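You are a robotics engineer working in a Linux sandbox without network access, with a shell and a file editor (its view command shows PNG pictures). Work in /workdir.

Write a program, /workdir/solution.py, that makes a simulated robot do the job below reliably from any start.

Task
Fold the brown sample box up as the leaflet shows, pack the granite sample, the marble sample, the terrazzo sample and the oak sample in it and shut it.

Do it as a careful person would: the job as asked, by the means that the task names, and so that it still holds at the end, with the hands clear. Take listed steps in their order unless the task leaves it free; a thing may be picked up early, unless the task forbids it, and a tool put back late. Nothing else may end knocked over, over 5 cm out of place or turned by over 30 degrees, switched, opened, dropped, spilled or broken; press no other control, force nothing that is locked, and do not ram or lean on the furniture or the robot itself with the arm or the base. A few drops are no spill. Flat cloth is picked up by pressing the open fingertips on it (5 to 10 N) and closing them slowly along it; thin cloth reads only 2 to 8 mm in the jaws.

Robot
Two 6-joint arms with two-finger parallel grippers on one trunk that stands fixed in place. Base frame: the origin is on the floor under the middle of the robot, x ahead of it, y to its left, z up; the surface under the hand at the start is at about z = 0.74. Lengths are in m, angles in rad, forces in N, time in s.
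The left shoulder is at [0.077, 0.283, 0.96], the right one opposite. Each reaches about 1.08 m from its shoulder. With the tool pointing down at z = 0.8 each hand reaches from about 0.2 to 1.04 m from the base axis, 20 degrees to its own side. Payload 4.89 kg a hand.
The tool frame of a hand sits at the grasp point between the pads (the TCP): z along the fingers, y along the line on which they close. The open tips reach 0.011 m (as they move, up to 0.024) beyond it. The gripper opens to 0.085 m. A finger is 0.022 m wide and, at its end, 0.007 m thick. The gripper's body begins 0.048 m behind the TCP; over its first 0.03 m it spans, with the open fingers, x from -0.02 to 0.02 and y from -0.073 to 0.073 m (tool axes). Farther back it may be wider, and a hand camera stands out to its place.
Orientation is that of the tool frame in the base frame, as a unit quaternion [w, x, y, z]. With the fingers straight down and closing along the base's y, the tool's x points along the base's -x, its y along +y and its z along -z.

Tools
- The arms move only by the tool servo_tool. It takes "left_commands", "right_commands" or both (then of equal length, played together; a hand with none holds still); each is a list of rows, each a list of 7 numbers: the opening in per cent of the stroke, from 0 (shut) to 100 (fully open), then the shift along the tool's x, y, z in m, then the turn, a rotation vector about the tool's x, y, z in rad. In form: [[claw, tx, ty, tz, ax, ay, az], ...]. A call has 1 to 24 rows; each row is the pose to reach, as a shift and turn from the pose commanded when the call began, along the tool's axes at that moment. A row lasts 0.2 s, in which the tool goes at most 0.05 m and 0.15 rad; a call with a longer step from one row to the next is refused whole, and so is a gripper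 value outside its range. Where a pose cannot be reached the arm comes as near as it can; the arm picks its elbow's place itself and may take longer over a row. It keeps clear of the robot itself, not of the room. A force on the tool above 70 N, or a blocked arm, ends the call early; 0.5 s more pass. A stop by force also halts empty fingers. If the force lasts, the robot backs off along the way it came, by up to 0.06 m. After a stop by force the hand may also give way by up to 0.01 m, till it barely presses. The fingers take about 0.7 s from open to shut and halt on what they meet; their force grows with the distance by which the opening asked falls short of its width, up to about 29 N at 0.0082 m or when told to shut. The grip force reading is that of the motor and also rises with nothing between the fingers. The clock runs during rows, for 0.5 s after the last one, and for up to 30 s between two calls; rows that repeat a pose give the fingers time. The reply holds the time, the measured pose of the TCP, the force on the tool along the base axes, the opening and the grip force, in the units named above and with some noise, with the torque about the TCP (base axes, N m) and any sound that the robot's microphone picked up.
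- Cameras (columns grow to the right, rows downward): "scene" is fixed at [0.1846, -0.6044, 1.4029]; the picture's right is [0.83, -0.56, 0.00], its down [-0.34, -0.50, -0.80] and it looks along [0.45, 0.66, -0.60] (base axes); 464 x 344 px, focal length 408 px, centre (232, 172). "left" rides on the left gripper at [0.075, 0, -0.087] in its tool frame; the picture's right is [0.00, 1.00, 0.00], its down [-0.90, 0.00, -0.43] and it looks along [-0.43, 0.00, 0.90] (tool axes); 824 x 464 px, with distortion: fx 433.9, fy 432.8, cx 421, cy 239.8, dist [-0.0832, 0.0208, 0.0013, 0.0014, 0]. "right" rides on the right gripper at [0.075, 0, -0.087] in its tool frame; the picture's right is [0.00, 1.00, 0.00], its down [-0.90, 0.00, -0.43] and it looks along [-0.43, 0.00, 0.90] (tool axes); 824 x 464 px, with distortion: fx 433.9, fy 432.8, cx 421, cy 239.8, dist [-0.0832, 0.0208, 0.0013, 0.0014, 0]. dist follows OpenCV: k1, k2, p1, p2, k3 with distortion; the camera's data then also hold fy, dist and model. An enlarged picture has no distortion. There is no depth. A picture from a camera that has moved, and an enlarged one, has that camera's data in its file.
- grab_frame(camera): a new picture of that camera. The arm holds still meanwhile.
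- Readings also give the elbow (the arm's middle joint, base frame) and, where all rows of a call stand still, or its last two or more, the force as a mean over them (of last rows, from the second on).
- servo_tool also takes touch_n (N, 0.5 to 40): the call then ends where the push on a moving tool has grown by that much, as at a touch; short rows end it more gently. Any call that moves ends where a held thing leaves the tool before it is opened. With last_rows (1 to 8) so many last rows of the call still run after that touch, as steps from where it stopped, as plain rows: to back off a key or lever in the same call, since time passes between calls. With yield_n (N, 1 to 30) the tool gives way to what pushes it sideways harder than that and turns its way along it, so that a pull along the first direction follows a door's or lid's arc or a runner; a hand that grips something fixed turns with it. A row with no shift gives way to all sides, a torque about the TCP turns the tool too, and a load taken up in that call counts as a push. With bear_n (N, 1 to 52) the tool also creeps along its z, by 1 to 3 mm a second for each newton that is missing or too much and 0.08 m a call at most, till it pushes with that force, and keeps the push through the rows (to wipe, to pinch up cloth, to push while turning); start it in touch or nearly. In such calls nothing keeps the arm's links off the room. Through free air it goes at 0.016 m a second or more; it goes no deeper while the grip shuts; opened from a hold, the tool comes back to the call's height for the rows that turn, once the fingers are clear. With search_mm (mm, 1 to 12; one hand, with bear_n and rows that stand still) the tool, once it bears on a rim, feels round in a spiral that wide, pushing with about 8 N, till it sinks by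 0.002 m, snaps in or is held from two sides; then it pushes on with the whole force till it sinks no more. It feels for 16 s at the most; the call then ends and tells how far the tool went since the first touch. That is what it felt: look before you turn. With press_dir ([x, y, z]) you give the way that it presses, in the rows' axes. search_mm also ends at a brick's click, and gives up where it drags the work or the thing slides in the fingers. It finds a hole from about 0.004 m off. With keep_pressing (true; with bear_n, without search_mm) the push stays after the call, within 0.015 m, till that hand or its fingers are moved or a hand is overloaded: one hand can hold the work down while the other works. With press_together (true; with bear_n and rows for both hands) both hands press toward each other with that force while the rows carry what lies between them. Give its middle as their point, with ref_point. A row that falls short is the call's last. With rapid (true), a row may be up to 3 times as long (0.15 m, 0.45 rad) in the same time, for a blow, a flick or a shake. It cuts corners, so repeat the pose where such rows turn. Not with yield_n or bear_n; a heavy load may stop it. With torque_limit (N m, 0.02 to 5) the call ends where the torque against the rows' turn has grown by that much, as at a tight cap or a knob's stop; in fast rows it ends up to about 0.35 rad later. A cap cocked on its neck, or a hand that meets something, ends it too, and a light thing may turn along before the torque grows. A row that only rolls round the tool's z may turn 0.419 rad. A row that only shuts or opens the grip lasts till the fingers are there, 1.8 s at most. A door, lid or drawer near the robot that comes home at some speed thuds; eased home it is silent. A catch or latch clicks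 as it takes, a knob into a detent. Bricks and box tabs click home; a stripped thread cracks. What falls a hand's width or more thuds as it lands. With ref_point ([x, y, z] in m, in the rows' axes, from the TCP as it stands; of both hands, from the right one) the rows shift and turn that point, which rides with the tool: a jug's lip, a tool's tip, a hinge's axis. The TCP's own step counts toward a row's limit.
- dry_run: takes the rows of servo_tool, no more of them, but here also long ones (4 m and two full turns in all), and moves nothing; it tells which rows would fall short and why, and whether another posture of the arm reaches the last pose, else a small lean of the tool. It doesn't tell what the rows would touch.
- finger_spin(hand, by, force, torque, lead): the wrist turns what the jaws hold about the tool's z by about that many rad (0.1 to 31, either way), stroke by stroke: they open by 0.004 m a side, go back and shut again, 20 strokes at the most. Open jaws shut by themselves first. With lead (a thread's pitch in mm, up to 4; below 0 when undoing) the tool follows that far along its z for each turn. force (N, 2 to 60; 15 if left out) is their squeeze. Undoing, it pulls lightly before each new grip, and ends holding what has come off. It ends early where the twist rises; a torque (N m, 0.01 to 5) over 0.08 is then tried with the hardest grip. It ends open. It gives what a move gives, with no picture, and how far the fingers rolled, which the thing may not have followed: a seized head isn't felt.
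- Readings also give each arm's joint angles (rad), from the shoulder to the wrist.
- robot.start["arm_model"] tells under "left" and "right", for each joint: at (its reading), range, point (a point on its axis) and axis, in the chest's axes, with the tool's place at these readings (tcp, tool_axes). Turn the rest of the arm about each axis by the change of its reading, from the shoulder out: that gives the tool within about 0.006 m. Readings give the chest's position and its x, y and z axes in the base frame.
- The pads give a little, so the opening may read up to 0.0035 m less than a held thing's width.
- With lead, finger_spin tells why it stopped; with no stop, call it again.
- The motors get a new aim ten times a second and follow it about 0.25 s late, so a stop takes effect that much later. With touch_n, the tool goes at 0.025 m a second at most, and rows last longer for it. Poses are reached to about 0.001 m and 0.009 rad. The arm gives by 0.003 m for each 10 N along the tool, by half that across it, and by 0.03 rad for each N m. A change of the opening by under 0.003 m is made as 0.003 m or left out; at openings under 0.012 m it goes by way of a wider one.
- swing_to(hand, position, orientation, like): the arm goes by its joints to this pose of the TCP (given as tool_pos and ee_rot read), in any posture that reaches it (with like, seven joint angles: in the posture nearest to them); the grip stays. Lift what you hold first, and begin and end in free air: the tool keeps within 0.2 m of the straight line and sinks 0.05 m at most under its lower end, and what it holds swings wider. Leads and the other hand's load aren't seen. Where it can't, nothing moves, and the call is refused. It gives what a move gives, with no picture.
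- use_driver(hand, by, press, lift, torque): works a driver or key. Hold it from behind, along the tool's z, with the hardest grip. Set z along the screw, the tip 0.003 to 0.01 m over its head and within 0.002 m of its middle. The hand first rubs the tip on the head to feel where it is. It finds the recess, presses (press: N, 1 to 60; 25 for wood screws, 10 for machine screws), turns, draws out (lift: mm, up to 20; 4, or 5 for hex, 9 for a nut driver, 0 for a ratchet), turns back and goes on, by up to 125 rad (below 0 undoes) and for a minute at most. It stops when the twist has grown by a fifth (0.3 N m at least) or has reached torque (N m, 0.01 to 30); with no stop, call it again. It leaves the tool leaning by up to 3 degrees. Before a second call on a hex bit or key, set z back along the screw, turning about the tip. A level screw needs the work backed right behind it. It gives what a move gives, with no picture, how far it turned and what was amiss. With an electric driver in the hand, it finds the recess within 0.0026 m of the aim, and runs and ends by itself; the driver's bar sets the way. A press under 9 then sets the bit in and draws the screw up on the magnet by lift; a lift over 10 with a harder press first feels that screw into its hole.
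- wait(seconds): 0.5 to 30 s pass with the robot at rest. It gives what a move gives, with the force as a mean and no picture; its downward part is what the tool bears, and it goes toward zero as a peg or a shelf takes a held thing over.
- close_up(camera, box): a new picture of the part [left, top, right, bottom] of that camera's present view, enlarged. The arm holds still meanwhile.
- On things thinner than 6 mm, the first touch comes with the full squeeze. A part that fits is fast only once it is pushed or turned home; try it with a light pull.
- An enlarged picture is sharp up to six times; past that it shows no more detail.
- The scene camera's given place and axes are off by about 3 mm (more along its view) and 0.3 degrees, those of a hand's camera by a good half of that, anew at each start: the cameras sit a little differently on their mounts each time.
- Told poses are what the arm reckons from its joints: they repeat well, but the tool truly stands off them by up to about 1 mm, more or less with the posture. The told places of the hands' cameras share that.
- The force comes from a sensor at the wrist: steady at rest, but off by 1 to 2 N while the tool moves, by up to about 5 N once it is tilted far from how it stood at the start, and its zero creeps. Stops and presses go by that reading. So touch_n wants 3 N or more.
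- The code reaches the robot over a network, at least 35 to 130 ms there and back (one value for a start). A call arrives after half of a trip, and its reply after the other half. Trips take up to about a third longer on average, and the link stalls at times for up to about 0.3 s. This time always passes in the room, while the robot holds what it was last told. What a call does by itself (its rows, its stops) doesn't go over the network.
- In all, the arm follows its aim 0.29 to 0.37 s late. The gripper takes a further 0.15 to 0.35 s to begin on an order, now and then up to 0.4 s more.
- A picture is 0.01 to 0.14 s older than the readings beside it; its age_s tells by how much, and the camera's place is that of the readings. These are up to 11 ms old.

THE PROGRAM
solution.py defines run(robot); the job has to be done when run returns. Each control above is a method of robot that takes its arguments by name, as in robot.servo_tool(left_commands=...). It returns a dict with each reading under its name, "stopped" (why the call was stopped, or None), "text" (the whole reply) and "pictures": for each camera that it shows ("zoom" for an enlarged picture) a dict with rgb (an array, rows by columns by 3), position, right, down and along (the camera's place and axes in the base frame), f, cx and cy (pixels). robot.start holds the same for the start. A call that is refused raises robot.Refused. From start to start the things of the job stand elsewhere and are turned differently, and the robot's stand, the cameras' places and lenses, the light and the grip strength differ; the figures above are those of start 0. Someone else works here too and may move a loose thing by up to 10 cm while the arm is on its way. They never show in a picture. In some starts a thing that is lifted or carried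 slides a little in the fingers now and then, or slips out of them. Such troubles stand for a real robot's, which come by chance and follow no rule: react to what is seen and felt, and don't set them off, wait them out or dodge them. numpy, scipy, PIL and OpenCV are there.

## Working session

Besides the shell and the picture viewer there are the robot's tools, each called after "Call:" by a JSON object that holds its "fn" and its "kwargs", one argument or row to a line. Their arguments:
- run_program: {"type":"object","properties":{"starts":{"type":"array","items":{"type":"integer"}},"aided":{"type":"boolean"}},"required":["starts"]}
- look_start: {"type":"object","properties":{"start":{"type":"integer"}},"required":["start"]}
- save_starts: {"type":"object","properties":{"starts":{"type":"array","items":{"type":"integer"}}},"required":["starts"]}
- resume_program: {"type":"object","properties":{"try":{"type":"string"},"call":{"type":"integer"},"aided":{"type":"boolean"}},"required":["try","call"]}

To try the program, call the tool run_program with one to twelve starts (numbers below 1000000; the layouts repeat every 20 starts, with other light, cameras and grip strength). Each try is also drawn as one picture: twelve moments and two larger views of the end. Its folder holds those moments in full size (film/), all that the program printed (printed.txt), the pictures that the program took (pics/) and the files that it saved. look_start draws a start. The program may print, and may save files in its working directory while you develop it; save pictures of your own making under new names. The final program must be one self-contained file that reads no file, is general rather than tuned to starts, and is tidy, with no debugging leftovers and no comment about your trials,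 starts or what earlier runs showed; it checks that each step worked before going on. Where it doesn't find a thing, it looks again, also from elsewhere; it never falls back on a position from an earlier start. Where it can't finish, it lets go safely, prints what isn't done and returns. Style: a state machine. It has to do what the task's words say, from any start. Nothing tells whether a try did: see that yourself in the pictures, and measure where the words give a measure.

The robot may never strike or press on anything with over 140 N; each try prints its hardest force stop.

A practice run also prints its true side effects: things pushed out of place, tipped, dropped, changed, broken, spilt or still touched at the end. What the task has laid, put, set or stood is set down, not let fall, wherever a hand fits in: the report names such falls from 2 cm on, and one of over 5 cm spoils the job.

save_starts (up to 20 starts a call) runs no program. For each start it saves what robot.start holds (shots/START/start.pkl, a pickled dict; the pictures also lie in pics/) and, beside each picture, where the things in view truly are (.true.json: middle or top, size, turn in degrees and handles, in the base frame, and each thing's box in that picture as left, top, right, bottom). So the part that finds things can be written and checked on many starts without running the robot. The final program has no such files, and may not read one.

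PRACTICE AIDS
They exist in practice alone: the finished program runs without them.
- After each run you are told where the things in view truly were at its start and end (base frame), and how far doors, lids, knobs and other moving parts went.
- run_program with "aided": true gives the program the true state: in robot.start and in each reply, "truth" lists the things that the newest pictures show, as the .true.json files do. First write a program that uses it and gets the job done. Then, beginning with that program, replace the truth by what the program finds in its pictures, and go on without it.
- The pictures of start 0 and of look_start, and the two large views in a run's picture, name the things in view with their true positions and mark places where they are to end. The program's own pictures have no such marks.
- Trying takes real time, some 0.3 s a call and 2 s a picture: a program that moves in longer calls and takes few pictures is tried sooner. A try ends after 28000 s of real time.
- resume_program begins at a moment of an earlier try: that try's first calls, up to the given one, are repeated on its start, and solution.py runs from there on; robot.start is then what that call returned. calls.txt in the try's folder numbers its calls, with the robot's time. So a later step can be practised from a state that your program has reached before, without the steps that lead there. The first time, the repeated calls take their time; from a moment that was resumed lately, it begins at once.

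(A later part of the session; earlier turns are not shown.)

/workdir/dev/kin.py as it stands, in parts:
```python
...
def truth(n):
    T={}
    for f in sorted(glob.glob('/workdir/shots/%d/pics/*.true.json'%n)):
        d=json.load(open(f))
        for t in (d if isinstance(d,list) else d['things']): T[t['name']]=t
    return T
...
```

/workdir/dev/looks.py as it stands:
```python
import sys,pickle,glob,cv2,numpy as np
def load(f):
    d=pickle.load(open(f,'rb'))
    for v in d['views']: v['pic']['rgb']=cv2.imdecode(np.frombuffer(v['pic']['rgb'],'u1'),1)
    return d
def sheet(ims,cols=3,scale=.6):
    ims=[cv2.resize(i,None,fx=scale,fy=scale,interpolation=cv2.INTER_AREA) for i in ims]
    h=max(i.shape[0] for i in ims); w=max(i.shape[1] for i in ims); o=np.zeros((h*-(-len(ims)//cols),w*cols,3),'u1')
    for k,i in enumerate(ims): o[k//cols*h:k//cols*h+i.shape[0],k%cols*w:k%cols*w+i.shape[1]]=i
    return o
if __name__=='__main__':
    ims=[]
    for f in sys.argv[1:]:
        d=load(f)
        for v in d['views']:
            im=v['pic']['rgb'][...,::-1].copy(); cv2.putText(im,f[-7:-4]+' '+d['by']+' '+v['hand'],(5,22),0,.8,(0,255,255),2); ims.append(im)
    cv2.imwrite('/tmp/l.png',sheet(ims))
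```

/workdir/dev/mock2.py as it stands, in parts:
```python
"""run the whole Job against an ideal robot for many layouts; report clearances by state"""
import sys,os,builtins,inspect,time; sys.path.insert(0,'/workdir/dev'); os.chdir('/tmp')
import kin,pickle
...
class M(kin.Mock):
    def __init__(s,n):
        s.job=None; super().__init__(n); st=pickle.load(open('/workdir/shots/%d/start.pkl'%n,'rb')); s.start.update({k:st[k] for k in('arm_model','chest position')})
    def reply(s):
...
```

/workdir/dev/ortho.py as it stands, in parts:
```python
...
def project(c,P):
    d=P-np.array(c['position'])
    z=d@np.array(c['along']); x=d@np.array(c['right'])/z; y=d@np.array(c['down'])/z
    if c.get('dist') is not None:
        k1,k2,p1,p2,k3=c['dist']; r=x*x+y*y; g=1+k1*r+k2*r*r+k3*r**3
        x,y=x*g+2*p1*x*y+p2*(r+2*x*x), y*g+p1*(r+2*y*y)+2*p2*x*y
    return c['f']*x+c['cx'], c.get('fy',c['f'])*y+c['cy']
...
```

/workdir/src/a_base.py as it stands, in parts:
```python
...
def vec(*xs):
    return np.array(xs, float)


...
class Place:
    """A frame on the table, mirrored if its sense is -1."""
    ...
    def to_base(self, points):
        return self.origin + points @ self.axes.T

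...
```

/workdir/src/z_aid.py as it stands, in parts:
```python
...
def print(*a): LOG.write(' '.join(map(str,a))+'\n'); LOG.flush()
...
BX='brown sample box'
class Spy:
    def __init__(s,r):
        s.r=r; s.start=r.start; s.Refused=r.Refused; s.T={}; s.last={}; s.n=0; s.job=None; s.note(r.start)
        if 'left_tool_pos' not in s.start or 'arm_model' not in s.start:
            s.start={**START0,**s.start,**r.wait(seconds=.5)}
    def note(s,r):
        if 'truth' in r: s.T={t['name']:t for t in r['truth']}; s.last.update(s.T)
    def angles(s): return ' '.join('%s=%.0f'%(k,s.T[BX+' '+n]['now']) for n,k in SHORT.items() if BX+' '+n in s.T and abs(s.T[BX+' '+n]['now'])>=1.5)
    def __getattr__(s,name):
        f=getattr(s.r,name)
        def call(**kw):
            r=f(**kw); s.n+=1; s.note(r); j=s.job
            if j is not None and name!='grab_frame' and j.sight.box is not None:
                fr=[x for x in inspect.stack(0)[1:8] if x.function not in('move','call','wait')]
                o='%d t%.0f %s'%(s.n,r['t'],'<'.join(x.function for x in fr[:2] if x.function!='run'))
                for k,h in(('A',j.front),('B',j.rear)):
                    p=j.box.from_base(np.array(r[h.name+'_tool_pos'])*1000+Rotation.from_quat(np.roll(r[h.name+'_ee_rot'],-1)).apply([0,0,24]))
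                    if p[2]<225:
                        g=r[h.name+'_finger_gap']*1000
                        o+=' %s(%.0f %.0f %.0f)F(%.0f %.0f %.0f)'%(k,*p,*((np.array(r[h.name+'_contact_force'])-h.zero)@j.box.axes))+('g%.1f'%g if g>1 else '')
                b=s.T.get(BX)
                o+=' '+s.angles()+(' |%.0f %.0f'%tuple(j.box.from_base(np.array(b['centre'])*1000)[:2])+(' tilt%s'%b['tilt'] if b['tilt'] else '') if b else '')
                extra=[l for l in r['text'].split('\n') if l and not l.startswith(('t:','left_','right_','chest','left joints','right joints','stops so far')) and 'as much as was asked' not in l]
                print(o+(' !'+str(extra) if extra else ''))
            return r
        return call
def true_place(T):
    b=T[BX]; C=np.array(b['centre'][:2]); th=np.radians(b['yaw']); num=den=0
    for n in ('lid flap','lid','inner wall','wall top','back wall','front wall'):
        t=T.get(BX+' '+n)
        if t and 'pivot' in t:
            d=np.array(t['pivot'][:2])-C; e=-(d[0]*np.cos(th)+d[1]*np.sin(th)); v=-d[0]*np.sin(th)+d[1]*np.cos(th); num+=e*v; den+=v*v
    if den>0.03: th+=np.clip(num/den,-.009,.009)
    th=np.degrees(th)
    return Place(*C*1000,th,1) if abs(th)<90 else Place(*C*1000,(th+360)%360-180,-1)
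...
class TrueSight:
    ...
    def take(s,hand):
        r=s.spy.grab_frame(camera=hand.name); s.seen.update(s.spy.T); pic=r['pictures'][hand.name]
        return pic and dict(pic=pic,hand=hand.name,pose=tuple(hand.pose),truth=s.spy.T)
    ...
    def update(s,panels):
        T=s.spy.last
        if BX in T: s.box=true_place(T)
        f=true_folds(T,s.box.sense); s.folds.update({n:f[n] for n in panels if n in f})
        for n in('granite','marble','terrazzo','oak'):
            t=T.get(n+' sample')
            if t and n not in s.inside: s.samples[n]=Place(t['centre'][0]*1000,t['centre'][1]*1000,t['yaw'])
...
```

View /tmp/l.png

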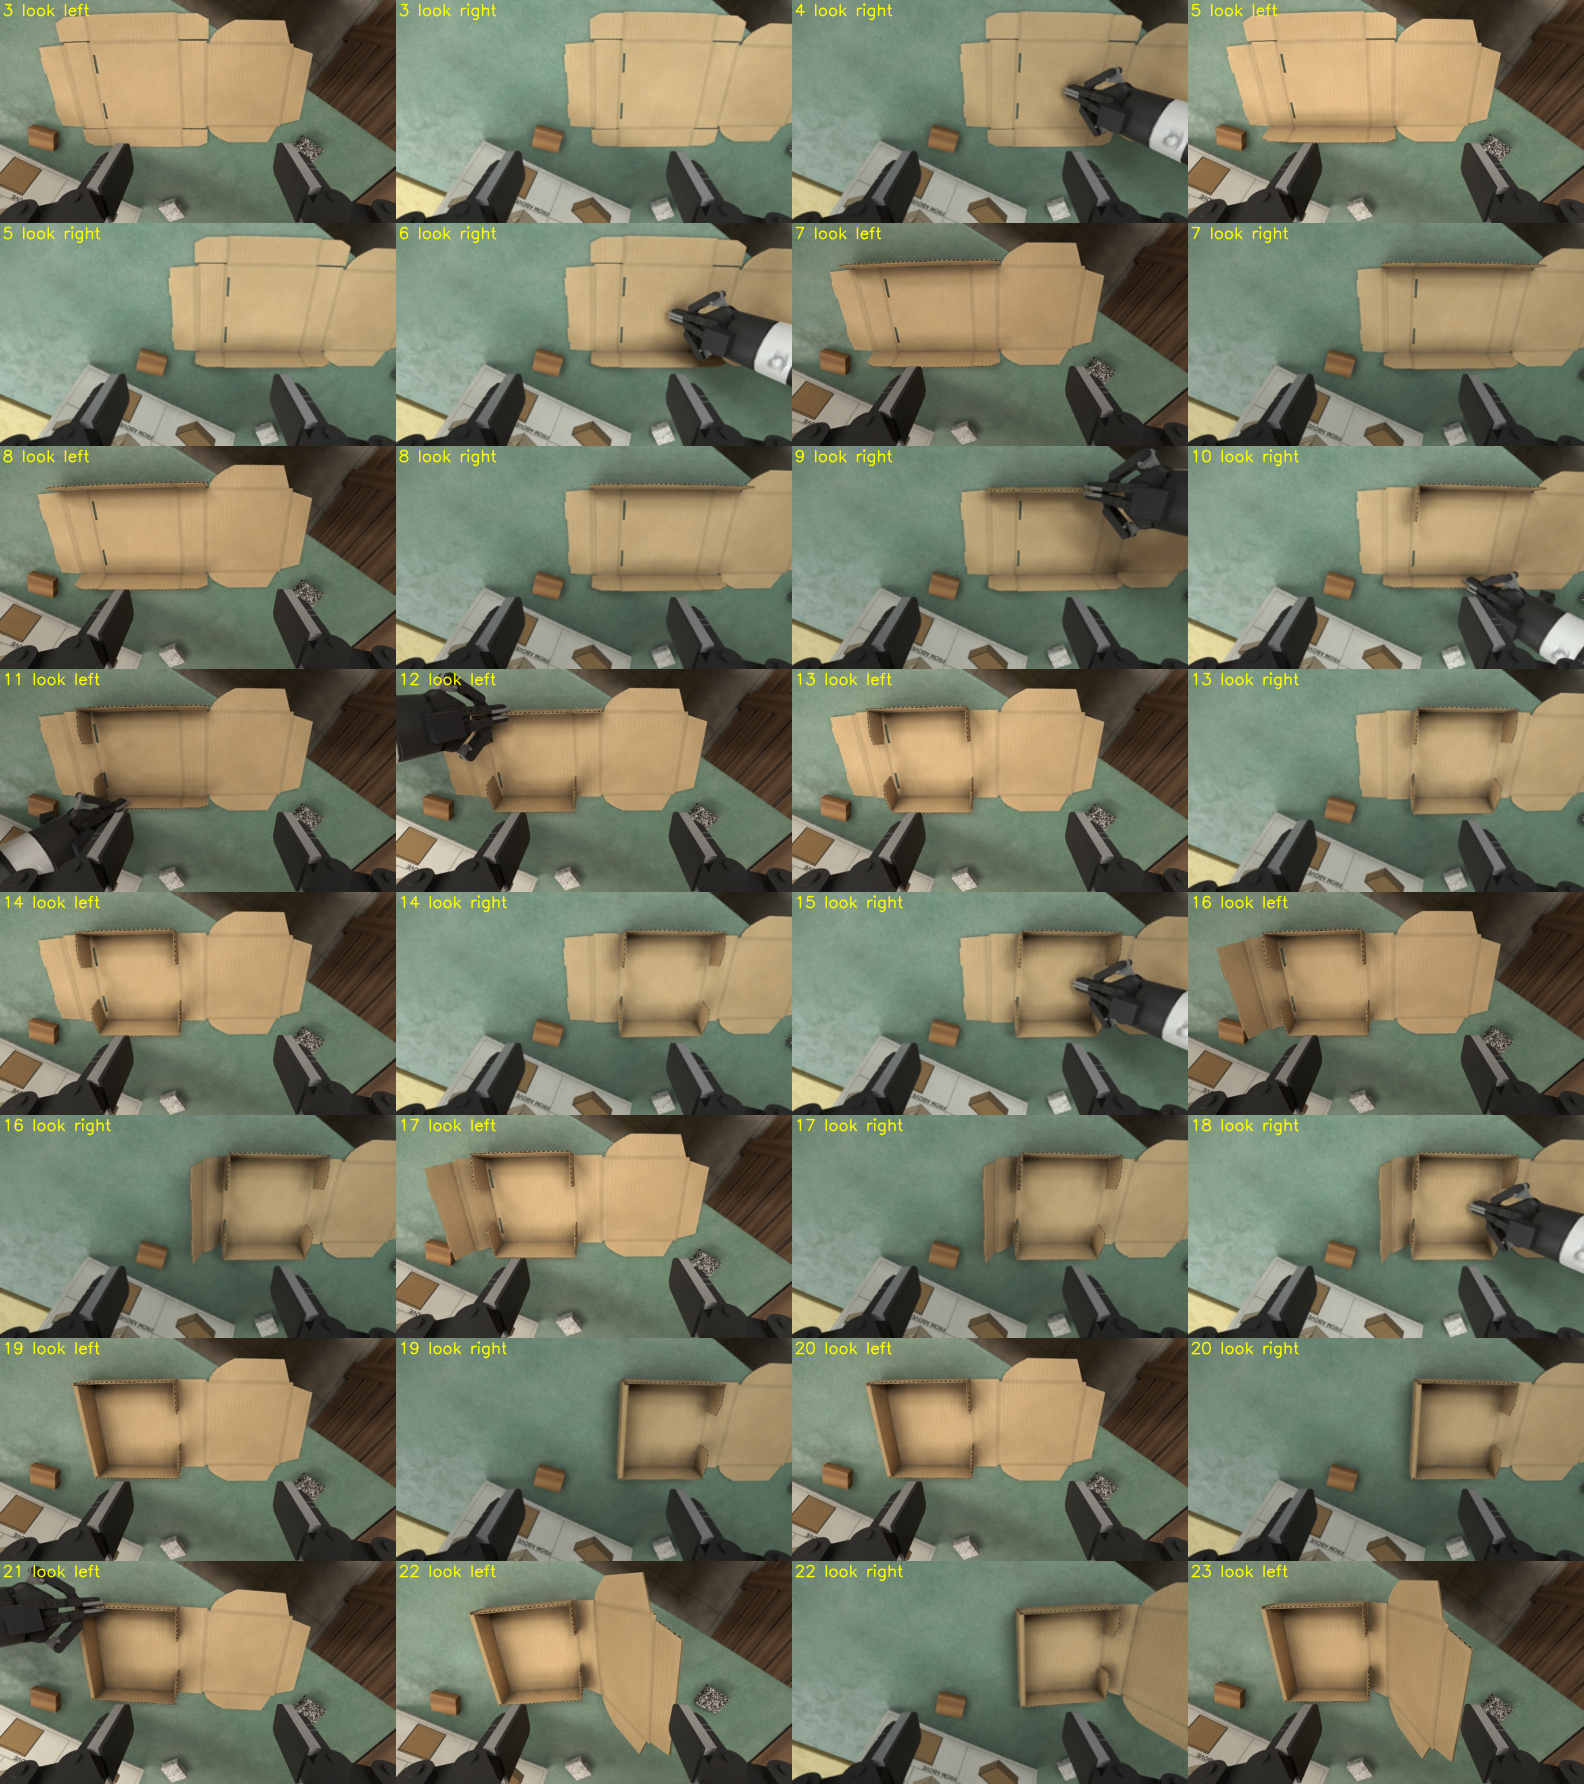

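View /tmp/l2.png

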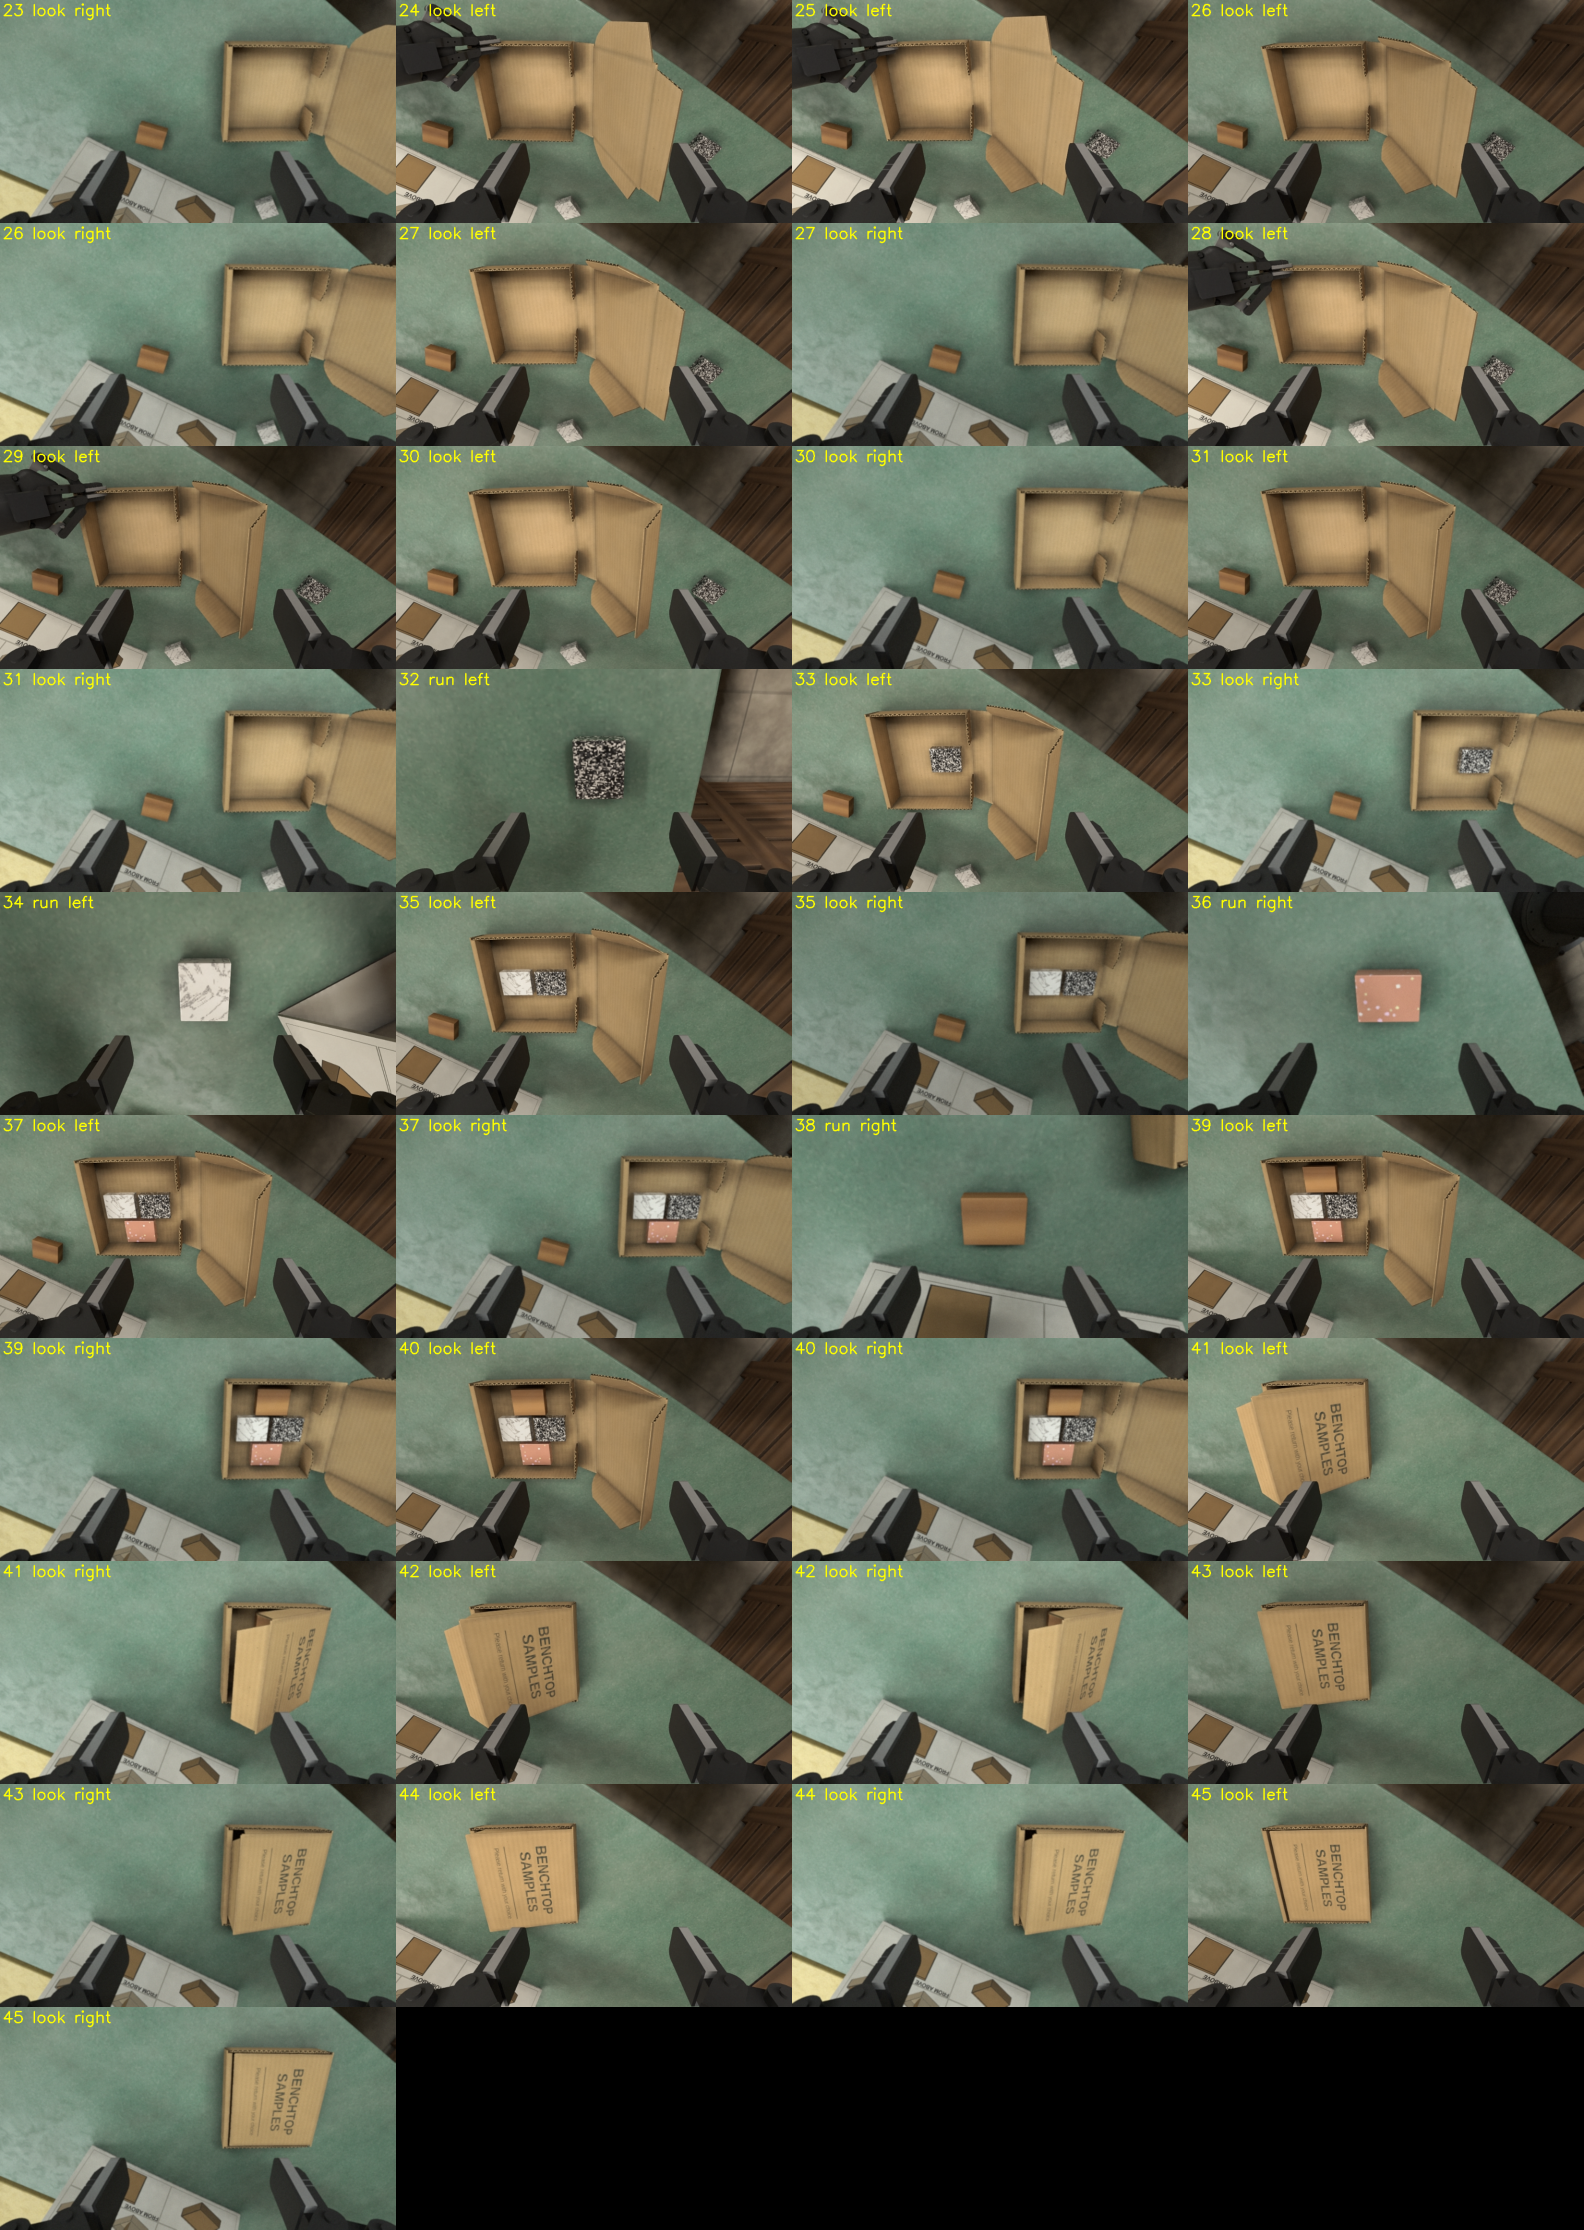

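```bash
cd /workdir; cat > dev/col.py <<'E'
import sys,pickle,glob,json; sys.path.insert(0,'dev')
exec(open('src/a_base.py').read())
import re as _re
src=open('src/z_aid.py').read(); exec(src[src.index("BX="):src.index("class Spy")]); exec(src[src.index("def true_place"):src.index("LEAF=")])
from ortho import project
np.set_printoptions(precision=2,suppress=True,linewidth=200)
rows={}
zs=[]
for n in range(40):
    st=pickle.load(open('shots/%d/start.pkl'%n,'rb'))
    T={}
    for f in glob.glob('shots/%d/pics/*.true.json'%n):
        j=json.load(open(f)); j=j if isinstance(j,list) else j.get('things',j)
        T.update({t['name']:t for t in j})
    b=true_place(T); zs.append([T[BX]['centre'][2]]+[T[k+' sample']['centre'][2] for k in('granite','marble','terrazzo','oak') if k+' sample' in T][:1])
    for cam in('left','right'):
        c=st['pictures'][cam]; im=cv2.blur(c['rgb'].astype('f'),(3,3))
        def col(P,key):
            x,y=project(c,P/1000); ok=(x>5)&(x<818)&(y>5)&(y<290)
            if ok.sum()<10: return
            p=im[y[ok].astype(int),x[ok].astype(int)]+1
            if key=='table':
                p=p[p[:,1]>p[:,0]]
                if len(p)<50: return
            a=np.log(p[:,0]/p[:,1]); bb=np.log(p[:,1]/p[:,2])
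            rows.setdefault(key,[]).append([np.median(a),np.median(bb),np.median(p.max(1)),np.percentile(a,3),np.percentile(a,97),np.percentile(bb,3),np.percentile(bb,97)])
        g=np.array(list(product(np.linspace(-1,1,25),np.linspace(-1,1,25),[0])))
        col(b.to_base(g*vec(80,70,0)+vec(0,0,3)),'card'); col(b.to_base(g*vec(80,70,0)+vec(0,210,3)),'card')
        col(b.to_base(g*vec(400,500,0)),'table')
        for k in('granite','marble','terrazzo','oak'):
            t=T.get(k+' sample')
            if t: col(Place(t['centre'][0]*1000,t['centre'][1]*1000,t['yaw']).to_base(g*vec(17,22,0)+Z*20),k)
print(set(map(tuple,zs)))
for k,r in rows.items():
    r=np.array(r); print(k,len(r)); print('  min',r.min(0)); print('  med',np.median(r,0)); print('  max',r.max(0))
E
python3 dev/col.py; python3 - <<'E'
import pickle
for n in (0,1,2,3,21,33):
    st=pickle.load(open('/workdir/shots/%d/start.pkl'%n,'rb'))
    for c in('left','right'): p=st['pictures'][c]; print(n,p['rgb'].shape,p['f'],p['fy'],p['cx'],p['cy'],p['dist'])
E
```

```text
{(0.741, 0.75)}
card 136
  min [  0.06   0.21 134.67   0.05   0.07   0.19   0.23]
  med [  0.19   0.32 192.75   0.18   0.2    0.31   0.34]
  max [  0.28   0.41 255.22   0.27   0.3    0.39   0.43]
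granite 18
  min [-0.02 -0.   81.11 -0.04 -0.01 -0.02  0.01]
  med [ 0.07  0.07 99.    0.05  0.11  0.04  0.11]
  max [  0.16   0.13 130.22   0.12   0.23   0.1    0.17]
table 64
  min [-0.25  0.08 91.89 -0.33 -0.18  0.02  0.11]
  med [ -0.15   0.16 125.44  -0.2   -0.1    0.14   0.19]
  max [ -0.07   0.25 167.22  -0.11  -0.01   0.22   0.27]
terrazzo 24
  min [  0.25   0.13 156.67   0.07   0.28   0.01   0.14]
  med [  0.34   0.19 212.89   0.22   0.35   0.09   0.21]
  max [  0.43   0.28 255.67   0.33   0.44   0.2    0.3 ]
oak 31
  min [  0.27   0.38 116.5    0.25   0.31   0.34   0.39]
  med [  0.33   0.46 163.56   0.31   0.37   0.44   0.49]
  max [  0.44   0.62 202.56   0.43   0.46   0.59   0.66]
marble 27
  min [ -0.06  -0.02 171.67  -0.07  -0.05  -0.02  -0.  ]
  med [  0.05   0.06 212.89   0.05   0.06   0.06   0.07]
  max [  0.12   0.12 254.67   0.11   0.13   0.1    0.13]
0 (464, 824, 3) 433.9 432.8 421.0 239.8 [-0.0832  0.0208  0.0013  0.0014  0.    ]
0 (464, 824, 3) 433.9 432.8 421.0 239.8 [-0.0832  0.0208  0.0013  0.0014  0.    ]
1 (464, 824, 3) 433.9 432.8 421.0 239.8 [-0.0832  0.0208  0.0013  0.0014  0.    ]
1 (464, 824, 3) 433.9 432.8 421.0 239.8 [-0.0832  0.0208  0.0013  0.0014  0.    ]
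2 (464, 824, 3) 433.9 432.8 421.0 239.8 [-0.0832  0.0208  0.0013  0.0014  0.    ]
2 (464, 824, 3) 433.9 432.8 421.0 239.8 [-0.0832  0.0208  0.0013  0.0014  0.    ]
3 (464, 824, 3) 433.9 432.8 421.0 239.8 [-0.0832  0.0208  0.0013  0.0014  0.    ]
3 (464, 824, 3) 433.9 432.8 421.0 239.8 [-0.0832  0.0208  0.0013  0.0014  0.    ]
21 (464, 824, 3) 433.9 432.8 421.0 239.8 [-0.0832  0.0208  0.0013  0.0014  0.    ]
21 (464, 824, 3) 433.9 432.8 421.0 239.8 [-0.0832  0.0208  0.0013  0.0014  0.    ]
33 (464, 824, 3) 433.9 432.8 421.0 239.8 [-0.0832  0.0208  0.0013  0.0014  0.    ]
33 (464, 824, 3) 433.9 432.8 421.0 239.8 [-0.0832  0.0208  0.0013  0.0014  0.    ]
```

```bash
cd /workdir; cat > /tmp/c2.py <<'E'
import sys,glob; sys.path.insert(0,'/workdir/dev')
from looks import *
ims=[]
for s,k,i in((12,1,0),(0,1,3),(2,23,0),(10,39,0),(6,2,0),(15,1,2)):
    d=load('/workdir/runs/034_start%d/look%03d.pkl'%(s,k)); v=d['views'][i]
    sv=[w for w in load('/workdir/runs/034_start%d/look001.pkl'%s)['views'] if w['hand']==v['hand']]
    def ch(rgb):
        l=np.log(cv2.GaussianBlur(rgb.astype('f'),(0,0),1)+4); a=l[...,0]-l[...,1]; b=l[...,1]-l[...,2]
        return np.dstack([.9*a-.43*b,.43*a+.9*b])
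    c=np.vstack([ch(w['pic']['rgb']).reshape(-1,2) for w in sv]); ref=np.median(c[c[:,0]<np.percentile(c[:,0],30)],0)
    c=ch(v['pic']['rgb'])-ref; print(s,ref)
    f=lambda x: cv2.applyColorMap(np.clip((x+.1)/.6*255,0,255).astype('u1'),cv2.COLORMAP_TURBO)
    ims+=[v['pic']['rgb'][...,::-1],f(c[...,0]),f(c[...,1])]
o=sheet(ims,3,.55); bar=cv2.applyColorMap(np.tile(np.linspace(0,255,o.shape[1]).astype('u1'),(20,1)),cv2.COLORMAP_TURBO)
for t in np.arange(0,.5,.1): cv2.putText(bar,'|%.1f'%t,(int((t+.1)/.6*o.shape[1]),15),0,.5,(0,0,0),2)
cv2.imwrite('/tmp/l.png',np.vstack([o,bar]))
E
python3 /tmp/c2.py
```

```text
12 [-0.22985423  0.09704097]
0 [-0.22047058  0.02016155]
2 [-0.18807182  0.0941485 ]
10 [-0.21799359  0.05620814]
6 [-0.23810926  0.0397746 ]
15 [-0.20524889  0.09782064]
```

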